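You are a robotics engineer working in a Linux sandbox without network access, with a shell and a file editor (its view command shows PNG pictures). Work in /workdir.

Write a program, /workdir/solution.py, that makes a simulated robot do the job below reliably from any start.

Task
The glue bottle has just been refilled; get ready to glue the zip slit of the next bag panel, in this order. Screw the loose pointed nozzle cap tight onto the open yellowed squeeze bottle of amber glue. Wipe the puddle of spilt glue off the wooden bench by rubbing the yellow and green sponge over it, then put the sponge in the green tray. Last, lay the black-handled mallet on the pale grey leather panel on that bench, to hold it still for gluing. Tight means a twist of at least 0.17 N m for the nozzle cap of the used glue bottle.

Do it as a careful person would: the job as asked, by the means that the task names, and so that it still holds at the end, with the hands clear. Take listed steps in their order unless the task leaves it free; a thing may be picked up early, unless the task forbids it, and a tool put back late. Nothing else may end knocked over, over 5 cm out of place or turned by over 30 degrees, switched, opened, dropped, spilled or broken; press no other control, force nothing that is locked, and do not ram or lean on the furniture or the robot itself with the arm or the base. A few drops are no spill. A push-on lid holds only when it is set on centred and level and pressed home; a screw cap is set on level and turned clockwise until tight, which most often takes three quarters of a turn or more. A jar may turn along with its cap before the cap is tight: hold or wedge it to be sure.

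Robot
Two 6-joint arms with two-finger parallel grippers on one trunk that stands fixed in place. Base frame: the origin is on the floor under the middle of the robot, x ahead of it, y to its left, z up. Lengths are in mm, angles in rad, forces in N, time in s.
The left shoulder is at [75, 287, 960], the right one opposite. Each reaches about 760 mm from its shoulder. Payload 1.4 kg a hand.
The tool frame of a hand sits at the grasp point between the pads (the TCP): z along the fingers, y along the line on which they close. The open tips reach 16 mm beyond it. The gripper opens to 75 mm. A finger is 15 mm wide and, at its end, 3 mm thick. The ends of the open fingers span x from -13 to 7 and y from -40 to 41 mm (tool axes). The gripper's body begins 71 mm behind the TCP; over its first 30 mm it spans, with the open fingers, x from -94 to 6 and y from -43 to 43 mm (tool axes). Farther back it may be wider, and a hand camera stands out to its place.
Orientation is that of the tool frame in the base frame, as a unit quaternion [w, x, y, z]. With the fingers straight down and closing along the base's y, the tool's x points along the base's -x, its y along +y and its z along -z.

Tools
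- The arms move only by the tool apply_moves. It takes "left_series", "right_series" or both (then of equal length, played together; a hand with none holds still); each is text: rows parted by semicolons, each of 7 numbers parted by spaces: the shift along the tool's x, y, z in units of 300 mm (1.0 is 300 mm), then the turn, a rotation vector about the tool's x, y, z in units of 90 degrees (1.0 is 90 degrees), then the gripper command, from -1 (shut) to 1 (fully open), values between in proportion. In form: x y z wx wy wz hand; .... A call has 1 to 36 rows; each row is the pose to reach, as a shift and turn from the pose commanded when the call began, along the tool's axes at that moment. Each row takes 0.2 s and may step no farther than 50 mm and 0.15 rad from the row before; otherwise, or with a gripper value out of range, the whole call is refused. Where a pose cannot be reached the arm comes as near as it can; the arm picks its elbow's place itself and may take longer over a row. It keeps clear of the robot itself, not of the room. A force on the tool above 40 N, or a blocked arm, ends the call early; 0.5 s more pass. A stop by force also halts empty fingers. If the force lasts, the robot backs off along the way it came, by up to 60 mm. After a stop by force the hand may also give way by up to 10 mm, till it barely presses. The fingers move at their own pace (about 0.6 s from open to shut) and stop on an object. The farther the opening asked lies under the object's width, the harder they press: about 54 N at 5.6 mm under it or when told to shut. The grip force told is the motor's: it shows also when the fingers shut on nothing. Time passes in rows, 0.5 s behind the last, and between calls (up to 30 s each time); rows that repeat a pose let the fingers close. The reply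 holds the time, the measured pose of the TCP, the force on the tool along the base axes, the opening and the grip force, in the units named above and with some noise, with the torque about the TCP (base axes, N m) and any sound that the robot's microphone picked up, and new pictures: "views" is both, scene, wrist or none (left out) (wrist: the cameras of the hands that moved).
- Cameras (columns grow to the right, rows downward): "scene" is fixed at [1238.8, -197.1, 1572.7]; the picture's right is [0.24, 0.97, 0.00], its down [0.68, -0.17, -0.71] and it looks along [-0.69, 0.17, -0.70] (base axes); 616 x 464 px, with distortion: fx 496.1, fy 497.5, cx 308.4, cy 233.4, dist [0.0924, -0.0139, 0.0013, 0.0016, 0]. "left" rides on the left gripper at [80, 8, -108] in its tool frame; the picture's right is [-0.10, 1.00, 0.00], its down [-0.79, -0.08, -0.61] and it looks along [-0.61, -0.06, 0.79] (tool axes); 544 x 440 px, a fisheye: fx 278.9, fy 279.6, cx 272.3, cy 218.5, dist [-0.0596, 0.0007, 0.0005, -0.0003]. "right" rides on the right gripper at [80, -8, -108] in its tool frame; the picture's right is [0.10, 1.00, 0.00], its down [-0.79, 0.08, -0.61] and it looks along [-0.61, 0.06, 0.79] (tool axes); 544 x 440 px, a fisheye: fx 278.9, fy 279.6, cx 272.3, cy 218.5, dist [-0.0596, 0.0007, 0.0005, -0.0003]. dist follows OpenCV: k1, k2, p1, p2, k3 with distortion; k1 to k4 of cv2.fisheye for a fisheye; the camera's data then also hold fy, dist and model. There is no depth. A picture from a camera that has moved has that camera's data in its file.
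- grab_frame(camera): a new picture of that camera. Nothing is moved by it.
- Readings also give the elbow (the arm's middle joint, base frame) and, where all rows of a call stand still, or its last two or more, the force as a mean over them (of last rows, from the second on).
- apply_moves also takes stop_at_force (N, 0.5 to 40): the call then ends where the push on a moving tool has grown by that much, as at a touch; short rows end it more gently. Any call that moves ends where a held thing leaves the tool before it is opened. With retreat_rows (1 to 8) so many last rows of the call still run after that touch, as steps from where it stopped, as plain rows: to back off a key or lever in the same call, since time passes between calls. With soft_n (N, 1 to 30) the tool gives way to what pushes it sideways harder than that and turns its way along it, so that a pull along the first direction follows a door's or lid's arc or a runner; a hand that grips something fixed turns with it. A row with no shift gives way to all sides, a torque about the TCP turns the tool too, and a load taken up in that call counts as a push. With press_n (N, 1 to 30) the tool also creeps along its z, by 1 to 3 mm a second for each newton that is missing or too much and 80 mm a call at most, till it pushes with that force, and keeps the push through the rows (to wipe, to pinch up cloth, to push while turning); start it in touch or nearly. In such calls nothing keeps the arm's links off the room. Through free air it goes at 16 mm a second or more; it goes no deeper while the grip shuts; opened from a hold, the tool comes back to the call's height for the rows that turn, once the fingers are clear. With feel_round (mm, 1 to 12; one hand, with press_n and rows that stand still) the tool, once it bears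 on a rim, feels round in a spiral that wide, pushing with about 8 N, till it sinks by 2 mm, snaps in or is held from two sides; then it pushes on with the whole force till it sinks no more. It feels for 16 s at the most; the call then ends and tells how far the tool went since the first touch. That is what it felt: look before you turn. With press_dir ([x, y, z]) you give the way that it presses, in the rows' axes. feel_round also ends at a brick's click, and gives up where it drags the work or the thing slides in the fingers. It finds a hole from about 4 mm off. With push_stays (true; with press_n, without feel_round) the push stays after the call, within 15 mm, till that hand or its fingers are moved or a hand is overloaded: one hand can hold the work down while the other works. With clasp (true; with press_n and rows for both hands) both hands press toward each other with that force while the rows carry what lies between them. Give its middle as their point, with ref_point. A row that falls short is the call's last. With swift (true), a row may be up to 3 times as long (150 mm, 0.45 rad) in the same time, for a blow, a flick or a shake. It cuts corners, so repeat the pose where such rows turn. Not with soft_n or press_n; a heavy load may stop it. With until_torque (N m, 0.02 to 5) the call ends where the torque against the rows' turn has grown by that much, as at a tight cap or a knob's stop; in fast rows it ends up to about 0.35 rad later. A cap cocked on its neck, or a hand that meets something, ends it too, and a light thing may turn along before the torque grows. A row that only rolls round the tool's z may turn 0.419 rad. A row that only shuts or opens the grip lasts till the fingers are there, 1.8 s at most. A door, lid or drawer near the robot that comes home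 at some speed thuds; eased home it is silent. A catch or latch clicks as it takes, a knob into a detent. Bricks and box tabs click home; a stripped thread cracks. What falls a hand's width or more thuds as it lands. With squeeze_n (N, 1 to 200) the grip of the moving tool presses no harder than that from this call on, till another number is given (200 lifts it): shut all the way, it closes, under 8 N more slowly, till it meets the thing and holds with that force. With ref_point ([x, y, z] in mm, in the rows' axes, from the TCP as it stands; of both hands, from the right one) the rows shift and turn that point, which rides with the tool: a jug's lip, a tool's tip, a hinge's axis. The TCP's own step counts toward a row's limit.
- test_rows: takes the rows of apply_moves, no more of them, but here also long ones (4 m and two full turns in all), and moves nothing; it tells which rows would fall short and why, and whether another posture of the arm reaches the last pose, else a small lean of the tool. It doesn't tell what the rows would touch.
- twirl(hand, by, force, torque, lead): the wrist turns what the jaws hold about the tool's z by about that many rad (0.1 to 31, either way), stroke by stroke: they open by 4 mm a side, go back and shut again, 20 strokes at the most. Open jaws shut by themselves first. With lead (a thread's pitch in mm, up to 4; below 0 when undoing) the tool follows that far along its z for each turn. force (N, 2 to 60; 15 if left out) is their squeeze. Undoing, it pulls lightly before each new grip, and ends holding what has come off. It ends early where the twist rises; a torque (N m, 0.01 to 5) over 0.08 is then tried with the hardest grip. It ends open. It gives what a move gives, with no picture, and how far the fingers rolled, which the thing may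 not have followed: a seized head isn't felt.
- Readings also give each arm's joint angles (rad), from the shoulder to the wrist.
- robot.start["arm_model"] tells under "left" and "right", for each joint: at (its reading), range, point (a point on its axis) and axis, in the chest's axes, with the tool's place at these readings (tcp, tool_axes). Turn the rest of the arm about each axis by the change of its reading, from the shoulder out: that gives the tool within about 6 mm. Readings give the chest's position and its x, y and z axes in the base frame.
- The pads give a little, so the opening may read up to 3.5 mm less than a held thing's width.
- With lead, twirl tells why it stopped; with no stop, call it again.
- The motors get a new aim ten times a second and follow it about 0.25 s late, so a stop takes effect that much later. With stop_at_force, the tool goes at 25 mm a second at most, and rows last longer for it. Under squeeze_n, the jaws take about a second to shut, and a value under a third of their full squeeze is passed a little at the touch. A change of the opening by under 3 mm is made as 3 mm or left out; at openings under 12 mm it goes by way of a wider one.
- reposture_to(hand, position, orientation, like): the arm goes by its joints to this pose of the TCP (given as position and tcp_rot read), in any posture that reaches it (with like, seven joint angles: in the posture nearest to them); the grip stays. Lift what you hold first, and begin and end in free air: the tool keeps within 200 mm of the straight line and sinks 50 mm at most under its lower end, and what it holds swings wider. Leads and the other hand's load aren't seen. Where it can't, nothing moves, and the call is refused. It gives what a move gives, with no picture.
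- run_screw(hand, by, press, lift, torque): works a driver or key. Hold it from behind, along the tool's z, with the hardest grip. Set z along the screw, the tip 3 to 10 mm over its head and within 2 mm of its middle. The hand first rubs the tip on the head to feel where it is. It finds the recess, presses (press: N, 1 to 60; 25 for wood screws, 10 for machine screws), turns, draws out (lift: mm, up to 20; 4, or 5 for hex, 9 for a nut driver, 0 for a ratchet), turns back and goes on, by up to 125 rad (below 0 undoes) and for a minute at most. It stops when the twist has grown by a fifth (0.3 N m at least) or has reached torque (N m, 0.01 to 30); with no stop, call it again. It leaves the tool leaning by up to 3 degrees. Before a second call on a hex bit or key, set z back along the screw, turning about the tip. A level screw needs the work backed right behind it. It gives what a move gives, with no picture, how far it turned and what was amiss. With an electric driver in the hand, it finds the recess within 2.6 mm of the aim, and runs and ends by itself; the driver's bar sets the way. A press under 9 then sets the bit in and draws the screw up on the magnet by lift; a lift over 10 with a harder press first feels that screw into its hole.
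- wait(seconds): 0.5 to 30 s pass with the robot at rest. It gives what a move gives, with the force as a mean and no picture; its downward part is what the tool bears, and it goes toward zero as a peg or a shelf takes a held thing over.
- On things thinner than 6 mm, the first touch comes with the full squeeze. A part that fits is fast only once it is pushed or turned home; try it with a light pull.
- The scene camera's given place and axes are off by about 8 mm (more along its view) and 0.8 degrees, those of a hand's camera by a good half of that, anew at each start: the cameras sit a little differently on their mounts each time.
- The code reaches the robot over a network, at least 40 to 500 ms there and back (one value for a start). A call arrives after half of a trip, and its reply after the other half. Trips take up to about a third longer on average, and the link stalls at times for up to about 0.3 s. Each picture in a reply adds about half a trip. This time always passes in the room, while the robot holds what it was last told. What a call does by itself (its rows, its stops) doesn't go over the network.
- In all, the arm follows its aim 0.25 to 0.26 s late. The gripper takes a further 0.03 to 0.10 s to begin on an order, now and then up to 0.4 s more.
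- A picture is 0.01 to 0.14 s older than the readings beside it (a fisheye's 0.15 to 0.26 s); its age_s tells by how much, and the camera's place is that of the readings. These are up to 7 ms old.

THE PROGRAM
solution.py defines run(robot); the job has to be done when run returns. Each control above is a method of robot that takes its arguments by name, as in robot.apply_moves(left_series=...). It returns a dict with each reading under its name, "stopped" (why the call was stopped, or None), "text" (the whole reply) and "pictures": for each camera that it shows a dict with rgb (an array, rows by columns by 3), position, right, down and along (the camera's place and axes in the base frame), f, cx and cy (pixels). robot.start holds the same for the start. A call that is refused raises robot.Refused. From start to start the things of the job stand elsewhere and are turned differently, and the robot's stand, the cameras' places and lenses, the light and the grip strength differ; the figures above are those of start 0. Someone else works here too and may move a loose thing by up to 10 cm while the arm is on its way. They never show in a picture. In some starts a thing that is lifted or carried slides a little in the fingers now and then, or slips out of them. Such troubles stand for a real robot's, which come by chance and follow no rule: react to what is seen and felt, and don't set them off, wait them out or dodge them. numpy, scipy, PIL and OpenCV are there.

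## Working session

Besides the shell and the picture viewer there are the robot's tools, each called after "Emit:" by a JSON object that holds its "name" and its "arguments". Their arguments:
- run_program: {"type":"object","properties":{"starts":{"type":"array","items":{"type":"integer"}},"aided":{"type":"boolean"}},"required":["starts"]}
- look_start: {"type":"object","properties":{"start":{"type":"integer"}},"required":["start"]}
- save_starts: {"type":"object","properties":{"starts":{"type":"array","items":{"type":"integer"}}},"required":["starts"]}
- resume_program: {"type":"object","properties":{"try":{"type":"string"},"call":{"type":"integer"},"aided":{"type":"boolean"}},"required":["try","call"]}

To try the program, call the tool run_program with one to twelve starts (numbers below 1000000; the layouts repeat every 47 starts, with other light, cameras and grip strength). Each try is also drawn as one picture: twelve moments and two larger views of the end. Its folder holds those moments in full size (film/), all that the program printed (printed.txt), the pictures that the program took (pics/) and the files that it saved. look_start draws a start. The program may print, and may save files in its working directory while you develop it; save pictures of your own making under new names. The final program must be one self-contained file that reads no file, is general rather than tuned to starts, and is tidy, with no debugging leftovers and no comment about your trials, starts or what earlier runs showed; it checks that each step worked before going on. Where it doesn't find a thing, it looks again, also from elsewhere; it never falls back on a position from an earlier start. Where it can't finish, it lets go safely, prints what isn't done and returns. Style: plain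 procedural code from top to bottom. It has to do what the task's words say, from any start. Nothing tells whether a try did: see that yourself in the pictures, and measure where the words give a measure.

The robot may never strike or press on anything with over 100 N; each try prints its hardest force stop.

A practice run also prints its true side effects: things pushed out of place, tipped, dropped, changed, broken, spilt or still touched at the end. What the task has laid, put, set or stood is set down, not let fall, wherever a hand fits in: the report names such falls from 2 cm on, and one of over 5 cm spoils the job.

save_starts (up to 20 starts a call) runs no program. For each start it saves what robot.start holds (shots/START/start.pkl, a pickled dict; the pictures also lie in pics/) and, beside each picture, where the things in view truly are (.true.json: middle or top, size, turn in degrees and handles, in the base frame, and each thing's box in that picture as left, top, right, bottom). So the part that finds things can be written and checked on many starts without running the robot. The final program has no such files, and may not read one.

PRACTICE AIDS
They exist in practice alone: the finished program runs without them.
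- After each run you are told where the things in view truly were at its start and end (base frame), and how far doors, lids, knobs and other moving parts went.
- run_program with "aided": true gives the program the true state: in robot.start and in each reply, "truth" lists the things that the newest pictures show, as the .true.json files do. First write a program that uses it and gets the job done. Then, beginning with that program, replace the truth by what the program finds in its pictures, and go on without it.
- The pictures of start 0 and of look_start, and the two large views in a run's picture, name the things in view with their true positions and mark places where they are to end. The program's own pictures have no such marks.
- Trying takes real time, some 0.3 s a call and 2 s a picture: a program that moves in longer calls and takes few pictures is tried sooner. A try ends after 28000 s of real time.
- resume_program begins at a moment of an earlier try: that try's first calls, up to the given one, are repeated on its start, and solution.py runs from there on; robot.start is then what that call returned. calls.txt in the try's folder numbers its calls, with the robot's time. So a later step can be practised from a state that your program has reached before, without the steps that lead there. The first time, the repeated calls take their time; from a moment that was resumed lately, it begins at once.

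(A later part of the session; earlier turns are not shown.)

```bash
cd /workdir && cat src/b_body.py src/c_move.py src/d_look.py
```

```text
# ---------------------------------------------------------------- the robot's body and what stands in its way

# Each thing as upright blocks in its own frame: x, y, half length, half width, corner radius, height.
BLOCKS = {"bottle": [(0, 0, 32, 32, 32, 90), (0, 0, 24, 24, 24, 98), (0, 0, 16, 16, 16, 121)],
          "cap": [(0, 0, 16, 16, 16, 15), (0, 0, 5, 5, 5, 67)],
          "tray": [(0, 0, 91, 91, 8, 25)],
          "panel": [(0, 0, 107, 72, 14, 5)],
          "sponge": [(0, 0, 46, 31, 8, 32)],
          "mallet": [(-109, 0, 15.5, 42.5, 6, 32), (-52, 0, 43, 6.5, 0, 22), (57, 0, 68, 11.5, 8, 28)]}


def outside(xy, blocks):
    """Distance of points from each block's footprint, below 0 inside it."""
    blocks = np.asarray(blocks, float)
    d = np.abs(xy[..., None, :] - blocks[:, :2]) - blocks[:, 2:4] + blocks[:, 4:5]
    return np.linalg.norm(np.maximum(d, 0), axis=-1) + np.minimum(d.max(-1), 0) - blocks[:, 4]


@functools.cache
def bare_hand(side, width):
    balls = [(x, y, -80, 21, 0) for x in (-77, -55, -33, -11) for y in (-26, 0, 26)]
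    balls += [(-44, 0, -105, 32, 0), (-44, 0, -135, 34, 0), (84, side * 8, -115, 17, 0)]
    balls += [(x, side * 8, -114, 8, 0) for x in (5, 20, 35, 50, 65)]
    for finger in (-1, 1):
        balls += [(x, finger * (width / 2 + 10), -51, 11, 0) for x in range(-82, 0, 16)]
        for z in (14, 9, 2, -7, -19, -33):
            r, back = 1.5 + (16 - z) * 0.147, 13 + (16 - z) * 0.55
            balls += [(x, finger * (width / 2 + r), z, r, 1) for x in np.linspace(r - back, 8 - r, 4)]
    return np.array(balls, float)


def hand_balls(arm, width, grasp=None):
    """Balls (x, y, z, radius; tool frame) round the hand at this opening and round what it holds in this grasp.

    A fifth number is 1 for the parts that are meant to touch things: the fingers and the load.
    """
    balls = [bare_hand(1 if arm.name == "left" else -1, round(width))]
    for x, y, length, across, _, height in BLOCKS[grasp.name] if grasp else []:
        r = min(length, across, height / 2)
        spots = (np.linspace(r - half, half - r, int(1.4 * half / r)) for half in (length, across))
        balls += [(*([x + u, y + v, height - r] - grasp.p) @ grasp.R, r, 1) for u, v in itertools.product(*spots)]
    return np.vstack(balls)


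def own_balls(arm):
    return hand_balls(arm, opening(arm), arm.load)


def body_balls(arm, q, hand):
    """The hand's balls and more round the arm, in the base frame, at these true joint angles."""
    p, R, points, axes = chain(arm, q)
    wrist = points[5] - 35 * R[:, 2]
    elbow = points[2] + 35 * np.cross(unit(points[3] - points[2]), axes[2])
    links = [np.linspace([*wrist, 36, 0], [*wrist + 1.7 * (points[4] - wrist), 39, 0], 3),
             np.linspace([*wrist, 36, 0], [*points[3], 40, 0], 3)[1:],
             np.linspace([*points[3], 40, 0], [*elbow, 48, 0], 7)[1:],
             np.linspace([*points[2], 50, 0], [*points[1], 44, 0], 6)[1:]]
    return np.vstack([np.c_[hand[:, :3] @ R.T + p, hand[:, 3:]]] + links)


def other_arm(arm):
    return world.arms["left" if arm.name == "right" else "right"]


def other_balls(arm):
    other = other_arm(arm)
    return body_balls(other, true_joints(other), own_balls(other))


def gap_between(a, b):
    return (cdist(a[:, :3], b[:, :3]) - a[:, 3:4] - b[:, 3]).min()


def gap_to(balls, thing):
    beside = outside(spin(balls[:, :2] - thing.xy, -thing.yaw), BLOCKS[thing.name])
    above = balls[:, 2:3] - BENCH - thing.base - np.array(BLOCKS[thing.name])[:, 5]
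    return (np.hypot(beside.clip(0), above.clip(0)) + np.maximum(beside, above).clip(None, 0) - balls[:, 3:4]).min()


def clearance(balls, touching=()):
    """Least gap between balls and the bench or the things; fingers and load may meet the ones named."""
    rigid = balls[balls[:, 4] == 0]
    part = rigid if "bench" in touching else balls
    return min([(part[:, 2] - part[:, 3]).min() - BENCH]
               + [gap_to(rigid if thing.name in touching else balls, thing) for thing in world.things.values()])


def room(arm, poses, hand, touching=()):
    """Least clearance of the arm over these poses; far below 0 if one of them is out of reach."""
    postures = list(itertools.takewhile(lambda q: q is not None, (joints_for(arm, *pose) for pose in poses)))
    if len(postures) < len(poses):
        return -1000.0
    balls = np.vstack([body_balls(arm, q, hand) for q in postures])
    return min(clearance(balls, touching), gap_between(balls, other_balls(arm)))


# ---------------------------------------------------------------- moving

STIFFNESS = np.array([70, 70, 70, 20, 20, 20.0])      # of the joints, N m per rad
DRAG = np.array([2, 11, 5, 3.5, 3.5, 4]) / 1000       # rad by which friction makes each joint trail


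def note(reply):
    world.read.update({key: value for key, value in reply.items() if key != "pictures"})
    return reply


def anchor(arm):
    """After a move that ended early the commanded pose is in doubt. Set it anew, if the robot can."""
    x, y, z, w = Rotation.from_matrix(arm.aim[1]).as_quat()
    with contextlib.suppress(world.robot.Refused):
        note(world.robot.reposture_to(hand=arm.name, position=arm.aim[0].tolist(), orientation=[w, x, y, z],
                                      like=world.read[arm.name + "_joint angles"]))
        arm.adrift = False


def play(arm, poses, **options):
    """Send poses (as the arm reads them) as rows, in as many calls as it takes."""
    for first in range(0, len(poses), 36):
        (p0, R0), part = arm.aim, poses[first:first + 36]
        rows = [np.r_[R0.T @ (p - p0) / 300, rotvec(R0.T @ R) / (np.pi / 2), arm.grip] for p, R in part]
        text = "; ".join(" ".join(f"{v:.5f}" for v in row) for row in rows)
        reply = note(world.robot.apply_moves(**{arm.name + "_series": text}, **options))
        arm.aim, early = part[-1], reply["stopped"] or "out of reach" in reply["text"]
        if early:
            arm.aim, arm.aimed, arm.trail, arm.adrift = read_pose(arm), read_joints(arm), np.zeros(6), True
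        if arm.adrift:
            anchor(arm)
        if reply["stopped"] or (early and np.linalg.norm(pose_gap(*arm.aim, *poses[-1])) > 70):
            raise Trouble(f"the {arm.name} arm stopped: {reply['stopped'] or 'it could get no farther'}")


def set_grip(arm, width, squeeze=200):
    """Open or shut the fingers to a width in mm (0 shuts them on whatever is there)."""
    arm.grip = 2 * width / 75 - 1
    play(arm, [arm.aim] * 4, squeeze_n=squeeze)


def between(start, end, step):
    """Poses along the straight line from one pose to another, without the first."""
    shift, twist = end[0] - start[0], rotvec(end[1] @ start[1].T)
    n = int(max(np.linalg.norm(shift) / step, np.linalg.norm(twist) / min(0.13, step / 150))) + 1
    return [(start[0] + shift * k / n, turn(twist * k / n) @ start[1]) for k in range(1, n + 1)]


def need_joints(arm, p, R):
    q = joints_for(arm, p, R, 0.02)
    if q is None:
        raise Trouble(f"the {arm.name} hand cannot reach {np.round(p)}")
    return q


def give(arm, q, force=(0, 0, 0)):
    """How far beyond q the soft joints have to be aimed to bear the load and to press with a force."""
    p, _, points, axes = chain(arm, q)
    return np.cross(axes, p - points) @ (force + arm.burden * UP) / 1000 / STIFFNESS


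def go(arm, aims, step):
    """Aim the joints at these true angles in turn, by straight lines in rows of at most step mm."""
    poses = [arm.aim]
    for q in aims:
        arm.aimed, arm.trail = q - arm.bias, np.clip(arm.trail + q - arm.bias - arm.aimed, -DRAG, DRAG)
        poses += between(poses[-1], chain(arm, arm.aimed)[:2], step)
    play(arm, poses[1:] + poses[-1:])


def steer(arm, p, R):
    """Step to a pose near by. What friction and load made the arm miss by last time is allowed for."""
    q, now = need_joints(arm, p, R), true_joints(arm)
    missed = arm.aimed - read_joints(arm) - arm.trail - give(arm, now)
    trail = np.where(np.abs(q - now) > 0.0008, np.sign(q - now) * DRAG, arm.trail)
    go(arm, [q + trail + 0.75 * missed + give(arm, q)], 15)


def drive(arm, poses, press=0.0, rub=0.0, step=20):
    """Follow poses while pressing down with so many newtons, and pushing along the way with rub."""
    qs, aims = [true_joints(arm)] + [need_joints(arm, *pose) for pose in poses], []
    for a, b in zip(qs, qs[1:]):
        along = (chain(arm, b)[0] - chain(arm, a)[0]) * [1, 1, 0]
        force = rub * along / max(3.0, np.linalg.norm(along)) - press * UP
        aims.append(b + give(arm, b, force) + DRAG * np.clip((b - a) / 0.002, -1, 1))
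    go(arm, aims, step)


def joint_line(arm, a, b, step):
    """Joint angles from a to b, without a, so close that tool and load move about step mm from one to the next."""
    n = int(np.abs(b - a) @ [600, 500, 400, 280, 230, 150] * 0.6 / step) + 1
    return np.linspace(a, b, n + 1)[1:]


def route(arm, start, goal):
    """The lowest clear way between two postures, as the postures at its corners."""
    hand, others = own_balls(arm), other_balls(arm)

    def gap(q):
        balls = body_balls(arm, q, hand)
        return min(clearance(balls), gap_between(balls, others))

    ends = [(gap(q), chain(arm, q)[0]) for q in (start, goal)]
    ways = []
    for lift in (0, 0.07, 0.14, 0.22, 0.3, 0.4, 0.52, 0.65):
        corners = [q - [0, lift, 0, 0, 0, 0] for q in (start, goal) if lift] + [goal]
        path = np.vstack([joint_line(arm, a, b, 14) for a, b in zip([start] + corners, corners)])
        gaps = np.array([gap(q) for q in path])
        wanted = [min(32, *(g + 0.15 * np.linalg.norm(chain(arm, q)[0] - p) for g, p in ends)) - 4 for q in path]
        if gaps.min() > min(2.0, ends[0][0] - 3):
            ways.append(((gaps - wanted).min(), corners))
            if ways[-1][0] >= 0:
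                break
    if not ways:
        raise Trouble(f"the {arm.name} hand finds no clear way to {np.round(ends[1][1])}")
    return max(ways, key=lambda way: way[0])[1]


def travel(arm, p, R):
    """Go to a pose by a way that keeps clear of everything."""
    start = true_joints(arm)
    corners = route(arm, start, need_joints(arm, p, R))
    aims = []
    for a, b in zip([start] + corners, corners):
        aims += [q + give(arm, q) for q in joint_line(arm, a, b, 22 if arm.load else 34)]
        aims += aims[-1:] * 2
    go(arm, aims, 48)


# ---------------------------------------------------------------- looking

# Where each hand looks over the bench from, as x, y, yaw and lean in degrees. It rests at the last place.
LOOKOUTS = {"left": [(400, 80, -25, 12), (500, 220, 10, 28), (380, 380, 0, 10)],
            "right": [(400, -100, 25, 12), (520, -220, -10, 30), (400, -440, -5, 12)]}


def go_to_lookout(arm, index=-1):
    x, y, yaw, lean = LOOKOUTS[arm.name][index]
    travel(arm, at([x, y], 235), hand_axes(np.radians(yaw), np.radians(lean)))


def view_of(reply, name):
    """The view from a reply's picture, with both arms' postures at that moment."""
    view = make_view(reply["pictures"][name], name)
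    view.bodies = {arm.name: (read_joints(arm), own_balls(arm)) for arm in world.arms.values()}
    return view


def snap(arm):
    """A picture from the hand's camera, posed by the arm's readings."""
    view = view_of(world.robot.grab_frame(camera=arm.name), arm.name)
    view.q = read_joints(arm)
    view.p, view.R = camera_pose(arm, *tool_pose(arm))
    return view


def learn_bias(arm, view):
    """Change the joints' bias, as little as will do, so that the readings agree with a located view."""
    shift = read_pose(arm)[0] - chain(arm, read_joints(arm))[0]

    def gaps(x):
        p, R = chain(arm, view.q + arm.bias + x / 200)[:2]
        return np.r_[pose_gap(view.p, view.R, *camera_pose(arm, p + shift, R)), 0.08 * x]

    arm.bias = arm.bias + least_squares(gaps, np.zeros(6)).x / 200


def look(arm):
    """A located picture from the hand's camera; it also brings the arm's bias up to date."""
    view = snap(arm)
    if locate(view):
        learn_bias(arm, view)
    return sort_pixels(view)


def look_from_scene():
    view = view_of(world.robot.grab_frame(camera="scene"), "scene")
    view.p, view.R, view.located = world.scene.p, world.scene.R, True
    return sort_pixels(view)


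def fingertip(red, guess):
    """The pixel of the dark fingertip that points up the picture near a guess, or None."""
    u0, v0 = int(guess[0]) - 32, int(guess[1]) - 30
    patch = cv2.resize(red[v0:v0 + 76, u0:u0 + 65], None, fx=4, fy=4, interpolation=cv2.INTER_CUBIC)
    dark = patch < np.mean(np.percentile(patch, [5, 80]))
    n, labels, stats, _ = cv2.connectedComponentsWithStats(dark.astype(np.uint8))
    if n < 2:
        return None
    rows, columns = np.nonzero(labels == 1 + stats[1:, cv2.CC_STAT_AREA].argmax())
    top = rows.min()
    if top < 8 or not 30 < (rows == top + 40).sum() < 70:
        return None
    return np.array([u0 + (columns[rows < top + 12].mean() + 0.5) / 4 - 0.5, v0 + top / 4 - 0.5])


def find_camera_mount(arm, views):
    """Place the hand's camera on the tool by where it sees its own open fingertips."""
    def tips_from(lens_p):
        return to_pixels(views[0], (OPEN_TIPS - lens_p) @ arm.lens_R)

    reds = [view.rgb[..., 0].astype(np.float32) for view in views]
    tips = []
    for guess in tips_from(arm.lens_p):
        found = [tip for tip in (fingertip(red, guess) for red in reds + [np.max(reds, 0)]) if tip is not None]
        if not found:
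            raise Trouble(f"the {arm.name} camera does not show its fingertips")
        tips.append(np.median(found, 0))
    arm.lens_p = least_squares(lambda p: (tips_from(p) - tips).ravel(), arm.lens_p).x


def adjust_survey(views):
    """Refine the poses of all survey pictures and the arms' biases together, then redraw the map."""
    grains = [grain_of(view) for view in views]
    links = []
    for i, j in itertools.combinations(range(len(views)), 2):
        here, there = match_grain(*grains[i], *grains[j], 4, 24)
        if len(here) > 5:
            links.append((i, j, rays_to(views[i], here), rays_to(views[j], there)))
    arms = list(world.arms.values())

    def gaps(x):
        x = x.reshape(-1, 6)
        poses = [nudged(view.p, view.R, d) for view, d in zip(views, x)]
        scale = np.mean([(view.p[2] - BENCH) / (p[2] - BENCH) for view, (p, _) in zip(views, poses)])
        out = [scale * (on_bench(a, *poses[i]) - on_bench(b, *poses[j])).ravel() for i, j, a, b in links]
        out = [np.sign(e) * np.sqrt(np.log1p((e / 0.5) ** 2)) for e in out] + [0.1 * x[0]]
        for arm, bias in zip(arms, x[-2:]):
            out.append(bias / 8)
            out += [1.5 * pose_gap(*pose, *camera_pose(arm, *chain(arm, view.q + bias / 200)[:2]))
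                    for view, pose in zip(views, poses) if view.name == arm.name]
        return np.concatenate(out)

    start = np.r_[np.zeros(6 * len(views)), 200 * arms[0].bias, 200 * arms[1].bias]
    x = least_squares(gaps, start, ftol=1e-5, max_nfev=25).x.reshape(-1, 6)
    for arm, bias in zip(arms, x[-2:]):
        arm.bias = bias / 200
    world.weight = np.zeros_like(world.weight)
    for view, d in zip(views, x):
        view.p, view.R = nudged(view.p, view.R, d)
        add_to_map(view)


def survey():
    """Look over the bench with all three cameras, map its grain and calibrate both arms."""
    start = world.robot.start
    note(start)
    world.arms = {name: make_arm(name, start) for name in ("left", "right")}
    world.scene = view_of(start, "scene")
    world.grain, world.weight = grain_of(world.scene)
    waiting = []
    for arm in world.arms.values():
        views = []
        for index in range(3):
            go_to_lookout(arm, index)
            views.append(snap(arm))
        find_camera_mount(arm, views)
        waiting += views
    done = [world.scene]
    for widely in (False, True, False, True):
        for view in [view for view in waiting if not view.located]:
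            arm = world.arms[view.name]
            view.p, view.R = camera_pose(arm, *chain(arm, view.q + arm.bias)[:2])
            if locate(view) or (widely and locate(view, True)):
                learn_bias(arm, view)
                add_to_map(view)
                done.append(view)
    if {view.name for view in done} != {"scene", "left", "right"}:
        raise Trouble("the hand cameras could not be located over the bench")
    adjust_survey(done)
    return [sort_pixels(view) for view in done]
```

```bash
cd /workdir && cat src/e_find.py
```

```text
# ---------------------------------------------------------------- finding the things

# Outlines of the turned things, as (height, long radius, short radius).
BOTTLE = np.array([(0, 27, 23.3), (5.5, 31.8, 27.6), (84.5, 32, 28.1), (89.5, 28.5, 24.8), (101, 15.3, 14.5),
                   (102.5, 12.5, 12.5), (118, 11.8, 11.8)])
CAP = np.array([(0, 15.8, 15.8), (15, 15.5, 15.5), (15.5, 6, 6), (23, 5.5, 5.5), (67, 2, 2)], float)
MALLET_HEAD = np.array([(0, 10.5, 10.5), (1.5, 13.3, 13.3), (5, 15, 15), (80, 15, 15), (83.5, 13.3, 13.3), (85, 10.5, 10.5)])
MALLET_GRIP = np.array([(0, 8, 8), (35, 11.3, 11.3), (70, 11.8, 11.8), (130, 9.5, 9.5), (134, 7, 7)])


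def contour(view, shape, foot, frame):
    """Points on the silhouette of a turned thing, their pixels, and the normals there."""
    def radii(heights):
        return (np.interp(heights, shape[:, 0], shape[:, k], 1e-3, 1e-3) for k in (1, 2))

    heights, angle = np.union1d(shape[:, 0], np.arange(0, shape[-1, 0], 2.0)), np.arange(0, 2 * np.pi, 0.04)
    a, b = radii(heights)
    X = np.stack([np.outer(a, np.cos(angle)), np.outer(b, np.sin(angle)), np.outer(heights, angle ** 0)], -1)
    X, tangent = X.reshape(-1, 3), (np.roll(X, -1, 1) - np.roll(X, 1, 1)).reshape(-1, 3)
    for steps in (np.array([0.7, 2]), np.arange(3, 130, 2.0)):
        on_ray = X[:, None] + unit(X - (view.p - foot) @ frame)[:, None] * np.r_[steps, -steps][:, None]
        a, b = radii(on_ray[..., 2])
        keep = np.hypot(on_ray[..., 0] / a, on_ray[..., 1] / b).min(1) > 0.999
        X, tangent = X[keep], tangent[keep]
    X, tangent = X @ frame.T + foot, tangent @ frame.T
    uv = project(view, X)
    normal = unit((project(view, X + tangent) - project(view, X - tangent))[:, ::-1] * [1, -1])
    first = np.unique(np.round(uv / 2).astype(int), axis=0, return_index=True)[1]
    return X[first], uv[first], normal[first]


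def edge_table(view, uv, normal, offsets):
    """How clearly the colour changes across each of these points, at each offset along its normal."""
    if not hasattr(view, "colour"):
        log = np.log(view.rgb.astype(np.float32) + 12)
        view.colour = cv2.GaussianBlur(np.dstack([log[..., 1], 2 * (log[..., 0] - log[..., 1]),
                                                  2 * (log[..., 1] - log[..., 2])]), (0, 0), 0.7)
    spots = uv[:, None] + normal[:, None] * offsets[:, None]
    across, along = normal[:, None], normal[:, None, ::-1] * [1, -1]
    change = sum(sample(view.colour, spots + across + s * along) - sample(view.colour, spots - across + s * along)
                 for s in (-1, 0, 1)) / 3
    strength = np.linalg.norm(change, axis=-1)
    return strength / (0.06 + cv2.dilate(strength.astype(np.float32), np.ones((1, 25), np.uint8)))


def fit_round(views, shape, foot, reach, frame=np.eye(3), ways=np.eye(3)[:2], usable=None):
    """Shift a round thing along the given ways till its silhouettes lie on edges. Gives its foot and the fit, 0 to 1."""
    foot, offsets = np.array(foot, float), np.arange(-30, 30.01, 0.25)
    for span in (reach, min(reach, 2.0)):
        steps = np.linspace(-span, span, 33 if len(ways) < 3 else 17)
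        shifts = np.array(list(itertools.product(steps, repeat=len(ways)))) @ ways
        total, count = 0, 0
        for view in views:
            X, uv, normal = contour(view, shape, foot, frame)
            keep = sample(np.ones(view.wood.shape, np.float32), uv) > 0.99
            if usable:
                keep &= usable(view, X, uv)
            X, uv, normal = X[keep], uv[keep], normal[keep]
            if len(X):
                rate = np.stack([((project(view, X + e) - uv) * normal).sum(1) for e in np.eye(3)])
                index = np.clip(np.round((shifts @ rate - offsets[0]) / 0.25), 0, len(offsets) - 1).astype(int)
                total = total + edge_table(view, uv, normal, offsets)[np.arange(len(X)), index].sum(1)
                count += len(X)
        if count < 20:
            return foot, 0.0
        foot = foot + shifts[total.argmax()]
    return foot, total.max() / count


# How it looks from above: (colour, height, blocks that show it, width of the band round them that does not).
LOOKS = {"bottle": [("amber", height, [(0, 0, 30, 30, 30, 0)], 14) for height in (3, 25, 50, 75)],
         "cap": [("pale", 15, [(0, 0, 15, 15, 15, 0)], 14), ("other", 8, [(0, 0, 17, 17, 17, 0)], 14),
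                 ("other", 36, [(0, 0, 3, 3, 3, 0)], 0)],
         "sponge": [("green", 28, BLOCKS["sponge"], 12)],
         "tray": [("green", 24, BLOCKS["tray"], 14)],
         "panel": [("pale", 4, BLOCKS["panel"], 14)],
         "mallet": [("solid", 15, BLOCKS["mallet"], 12), ("dark", 13, BLOCKS["mallet"][2:], 10)]}
SYMMETRY = {"bottle": 0, "cap": 0, "sponge": np.pi, "tray": np.pi / 2, "panel": np.pi, "mallet": 2 * np.pi}


def sort_pixels(view):
    """Class the view's pixels by colour, and note which of them the robot does not hide."""
    red, yellow, light = view.red, view.yellow, view.light
    kinds = {"green": red < -0.35, "dark": (light < -0.9) & (red > -0.35), "glue": (red > 0.11) & (yellow > 0.28),
             "pale": (yellow < -0.12) & (red > -0.35) & (light > -0.7),
             "amber": (light + yellow.clip(None, 0) < -0.16) & (light > -1.25) & (red > -0.12) & (yellow < 0.25),
             "other": (np.abs(red) > 0.09) | (np.abs(yellow) > 0.11) | (light < -0.45), "any": np.isfinite(light),
             "foam": (red > -0.25) & (yellow > 0.1)}
    kinds["solid"] = kinds["other"] & ~(kinds["pale"] & (light > -0.5))
    view.kinds = {kind: 2 * mask.astype(np.float32) - 1 for kind, mask in kinds.items()}
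    rows, columns = np.indices(red.shape)
    view.free = (np.hypot(columns - view.cx, rows - view.cy) < (view.fx * 0.97 if view.fisheye else 1e4)).astype(np.float32)
    for arm in world.arms.values():
        q, hand = view.bodies[arm.name]
        balls = body_balls(arm, q + arm.bias, hand)
        X = (balls[:, :3] - view.p) @ view.R
        for uv, radius, far, ahead in zip(to_pixels(view, X), balls[:, 3], np.linalg.norm(X, axis=1), X[:, 2]):
            if far > radius + 30 and ahead > 0:
                cv2.circle(view.free, (int(uv[0]), int(uv[1])), int(view.fx * (radius + 3) / far + 3), 0, -1)
    return view


def votes(views, kind, xy, height):
    """How far the views agree, -1 to 1, that these places at that height show that colour; 0 where none sees."""
    X = at(xy, height).astype(np.float32)
    total, weights = 0, 0.03
    for view in views:
        uv = project(view, X)
        pixel = ((X - view.p.astype(np.float32)) ** 2).sum(-1) / (view.fx * float(view.p[2] - BENCH - height))
        weight = sample(view.free, uv) / (1 + (pixel / 2) ** 2)
        total, weights = total + weight * sample(view.kinds[kind], uv), weights + weight
    return total / weights


def lattice(middle, half, cell):
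    x, y = (np.arange(-(h // cell), h // cell + 1) * cell for h in np.broadcast_to(half, 2))
    return (np.stack(np.meshgrid(x, y, indexing="ij"), -1) + middle).astype(np.float32)


def stencil(xy, blocks, band):
    """Weights that sum to 1 in size: above 0 on the blocks, below 0 in the band round them."""
    d = outside(xy, blocks).min(-1)
    inner, outer = np.clip(0.5 - d / 2, 0, 1), np.clip(0.5 + d / 2, 0, 1) * (d < band) * (band > 0)
    return ((inner / inner.sum() - outer / (outer.sum() + 1e-6)) / (2 if band else 1)).astype(np.float32)


def judged(name, views, xy, yaw):
    """A thing supposed at a place, with how much of it the views see and how well they bear it out."""
    size = max(np.hypot(abs(b[0]) + b[2], b[3]) for b in BLOCKS[name]) + 16
    own = lattice(0, size, 2.0)
    score, seen = 0, 0
    for kind, height, blocks, band in LOOKS[name]:
        weights = stencil(own, blocks, band) / len(LOOKS[name])
        spots = xy + spin(own[weights != 0], yaw)
        score += votes(views, kind, spots, height) @ weights[weights != 0]
        seen += votes(views, "any", spots, height) @ np.abs(weights[weights != 0])
    return SimpleNamespace(name=name, xy=np.array(xy, float), yaw=yaw, base=0.0, fit=1.0, seen=seen,
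                           score=score / (0.3 + 0.7 * seen))


def candidates(name, views, middle, half, count):
    """The places and turns at which the views look most like the thing, best first."""
    size = max(np.hypot(abs(b[0]) + b[2], b[3]) for b in BLOCKS[name]) + 16
    cell = 2.0 if size < 70 else 4.0
    xy, own = lattice(middle, half + size, cell), lattice(0, size, cell)
    layers = [votes(views, kind, xy, height) for kind, height, _, _ in LOOKS[name]]
    yaws = np.arange(0, SYMMETRY[name] + 1e-3, 14 / size)
    scores = np.array([sum(cv2.filter2D(layer, -1, stencil(spin(own, -yaw), *look[2:]), borderType=cv2.BORDER_CONSTANT)
                           for layer, look in zip(layers, LOOKS[name])) for yaw in yaws])
    best = np.where((np.abs(xy - middle) <= half).all(-1), scores.max(0), -np.inf)
    found = []
    for _ in range(count):
        i, j = np.unravel_index(best.argmax(), best.shape)
        found.append(judged(name, views, xy[i, j], yaws[scores[:, i, j].argmax()]))
        best[np.linalg.norm(xy - xy[i, j], axis=-1) < 30] = -np.inf
    return found


def fit_flat(thing, views):
    """Refine the place and turn of a low thing till its outline lies on the edges of its colours."""
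    own = lattice(0, 150, 2.0).reshape(-1, 2)
    parts = []
    for kind, height, blocks, band in LOOKS[thing.name]:
        layer = cv2.GaussianBlur(votes(views, kind, lattice(thing.xy, 170, 1.0), height), (0, 0), 1.2)
        d = outside(own, blocks).min(-1)
        parts.append((layer, own[np.abs(d) < 6], -np.tanh(d[np.abs(d) < 6])))

    def misfit(x):
        return -sum((sample(layer, (spin(xy, thing.yaw + x[2] / 60) + x[:2] + 170)[:, ::-1]) * sign).mean()
                    for layer, xy, sign in parts)

    x = minimize(misfit, np.zeros(3), method="Nelder-Mead",
                 options=dict(initial_simplex=np.vstack([np.zeros(3), 3 * np.eye(3)]), xatol=0.1, fatol=1e-3)).x
    thing.xy, thing.yaw = thing.xy + x[:2], thing.yaw + x[2] / 60


def unhidden(view, X, uv):
    return sample(view.free, uv) > 0.5


def nearest_views(views, xy):
    return sorted(views, key=lambda view: np.linalg.norm(view.p - at(xy, 0)) / view.fx)[:3]


def fit_upright(thing, views, doubt=20):
    """Refine the place of the cap or the bottle, and the oval bottle's turn, by their silhouettes."""
    views = nearest_views(views, thing.xy)
    shape, foot, oval = (CAP if thing.name == "cap" else BOTTLE), at(thing.xy, thing.base), 0.0
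    for reach, turns in ((doubt, [0]), (min(doubt, 6), (0, 60, 120)), (2.5, (0, -30, 30, -15, 15))):
        yaws = oval + np.radians(turns if thing.name == "bottle" else [0])
        fits = [(*fit_round(views, shape, foot, reach, about_up(yaw), usable=unhidden), yaw) for yaw in yaws]
        foot, thing.fit, oval = max(fits, key=lambda fit: fit[1])
    thing.xy = foot[:2]


def fit_mallet(thing, views, doubt=30):
    """Refine the mallet's place by the silhouettes of its head and its grip."""
    views = nearest_views(views, thing.xy)
    for shifts in (lattice(0, [doubt, doubt / 2], 14.0).reshape(-1, 2), np.zeros((1, 2))):
        along, across, up = about_up(thing.yaw).T
        ways = np.array([along, across])
        ends = at(thing.xy, thing.base + 15) + (shifts - [109, 42.5]) @ ways
        heads = [fit_round(views, MALLET_HEAD, end, 8, np.c_[up, along, across], ways, unhidden) for end in ends]
        end, head_fit = max(heads, key=lambda fit: fit[1])
        head = end + 42.5 * across
        grip, grip_fit = fit_round(views, MALLET_GRIP, head + 99 * along - 3.5 * up, 16, np.c_[across, up, along], ways[1:], unhidden)
        thing.yaw += np.arctan2((grip - head) @ across, 166)
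        thing.xy, thing.fit = head[:2] + 109 * heading(thing.yaw), (2 * head_fit + grip_fit) / 3


# ---------------------------------------------------------------- keeping track of the things

LEAST = {"bottle": 0.25, "cap": 0.5, "sponge": 0.55, "tray": 0.5, "panel": 0.62, "mallet": 0.3}   # score of a find
FITS = {"bottle": fit_upright, "cap": fit_upright, "mallet": fit_mallet}      # of the things known by their silhouettes
TRAY_FLOOR, PANEL_TOP = 3.0, 3.0
CAP_FOOT = 106.0                   # height of the screwed-on cap's lower edge
WHOLE_BENCH = np.array([600, -50]), np.array([330, 600])      # its middle and half its size


def find(name, views, middle, half):
    """The thing as the views show it within half of a place, or None."""
    found = [thing for thing in candidates(name, views, middle, half, 3 if name in FITS else 1) if thing.score > LEAST[name]]
    for thing in found:
        FITS.get(name, fit_flat)(thing, views)
    return max((thing for thing in found if thing.fit > 0.55), key=lambda thing: thing.score + thing.fit, default=None)


def beyond(name, xy):
    """How far these places lie outside a flat thing, below 0 if they lie over it."""
    return outside(spin(xy - known(name).xy, -known(name).yaw), BLOCKS[name])[..., 0]


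def in_place(thing, views):
    """The thing judged where it was last seen, and whether the views show it there."""
    same = judged(thing.name, views, thing.xy, thing.yaw)
    if thing.name not in FITS:
        return same, same.score > LEAST[thing.name]
    FITS[thing.name](same, views, 3)
    return same, same.fit > 0.55 and same.score > LEAST[thing.name] - 0.15


def move_to(thing, new):
    """Give a thing a new place. Tells the change in mm."""
    twist = wrapped(new.yaw - thing.yaw, SYMMETRY[thing.name] or 2 * np.pi)
    change = np.linalg.norm(new.xy - thing.xy) + 60 * abs(twist)
    thing.xy, thing.yaw = new.xy, thing.yaw + twist
    if thing.name == "bottle" and capped():
        world.things["cap"].xy = new.xy
    return change


def refind(name, views):
    """Bring a thing's place up to date. Tells the change in mm."""
    thing = known(name)
    same, there = in_place(thing, views)
    new = find(name, views, thing.xy, 130)
    if there and (not new or new.score + 2 * new.fit < same.score + 2 * same.fit + 0.1):
        new = same
    if not new:
        raise Trouble(f"the {name} is not where it was")
    return move_to(thing, new)


def capped():
    return "cap" in world.things and world.things["cap"].base > 50


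def find_cap_on_bottle(views):
    """Look for the cap on the bottle's neck, and bring both places up to date. Tells whether it is there."""
    bottle = known("bottle")
    foot, fit = fit_round(nearest_views(views, bottle.xy), CAP, at(bottle.xy, CAP_FOOT + 3), 8, ways=np.eye(3), usable=unhidden)
    if fit > 0.5:
        bottle.xy = foot[:2]
        world.things["cap"] = SimpleNamespace(name="cap", xy=bottle.xy, yaw=0.0, base=foot[2] - BENCH)
    return fit > 0.5


def check_on(name, views):
    """Find a thing again, and any other that has plainly been moved. Tells the largest change in mm."""
    changes = [refind(name, views)]
    for thing in world.things.values():
        if thing.name != name and (thing.name != "cap" or not capped()):
            same, there = in_place(thing, views)
            new = None if there or same.seen < 0.6 else find(thing.name, views, thing.xy, 130)
            if new and new.seen > 0.6 and new.score + new.fit > same.score + same.fit + 0.3:
                changes.append(move_to(thing, new))
    return max(changes)


def glue_shown(views, xy):
    """The views' votes for glue at these places, without what the amber bottle hides."""
    views = copy.deepcopy(views)
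    for view in views:
        for height in range(10, 110, 10):
            X = at(world.things["bottle"].xy, height)
            radius = view.fx * 38 / np.linalg.norm(X - view.p)
            cv2.circle(view.free, tuple(int(c) for c in project(view, X)), int(radius), 0, -1)
    return votes(views, "glue", xy, 0)


def find_puddle(views):
    """Places 2 mm apart that cover the largest patch of glue on the bench, or None."""
    xy = lattice(*WHOLE_BENCH, 2.0)
    mask = cv2.morphologyEx((glue_shown(views, xy) > 0.2).astype(np.uint8), cv2.MORPH_OPEN, np.ones((3, 3), np.uint8))
    count, labels, stats, _ = cv2.connectedComponentsWithStats(cv2.morphologyEx(mask, cv2.MORPH_CLOSE, np.ones((7, 7), np.uint8)))
    if count < 2 or stats[1:, cv2.CC_STAT_AREA].max() < 300:
        return None
    return xy[labels == 1 + stats[1:, cv2.CC_STAT_AREA].argmax()]


def take_stock(views):
    """Search the whole bench for everything."""
    world.things.pop("cap", None)
    for name in BLOCKS:
        thing = None if name == "cap" and find_cap_on_bottle(views) else find(name, views, *WHOLE_BENCH)
        if thing:
            world.things[name] = thing
            if name in ("sponge", "mallet") and "panel" in world.things and beyond("panel", thing.xy) < 40:
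                thing.base = PANEL_TOP
    if world.puddle is None:
        world.puddle = world.glue = find_puddle(views)


def look_round():
    """Look over the whole bench again from all lookouts."""
    views = []
    for arm in world.arms.values():
        for index in range(3):
            go_to_lookout(arm, index)
            views.append(look(arm))
    take_stock([view for view in views if view.located] + [look_from_scene()])


def known(name):
    if name not in world.things:
        raise Trouble(f"the {name} has not been found")
    return world.things[name]
```

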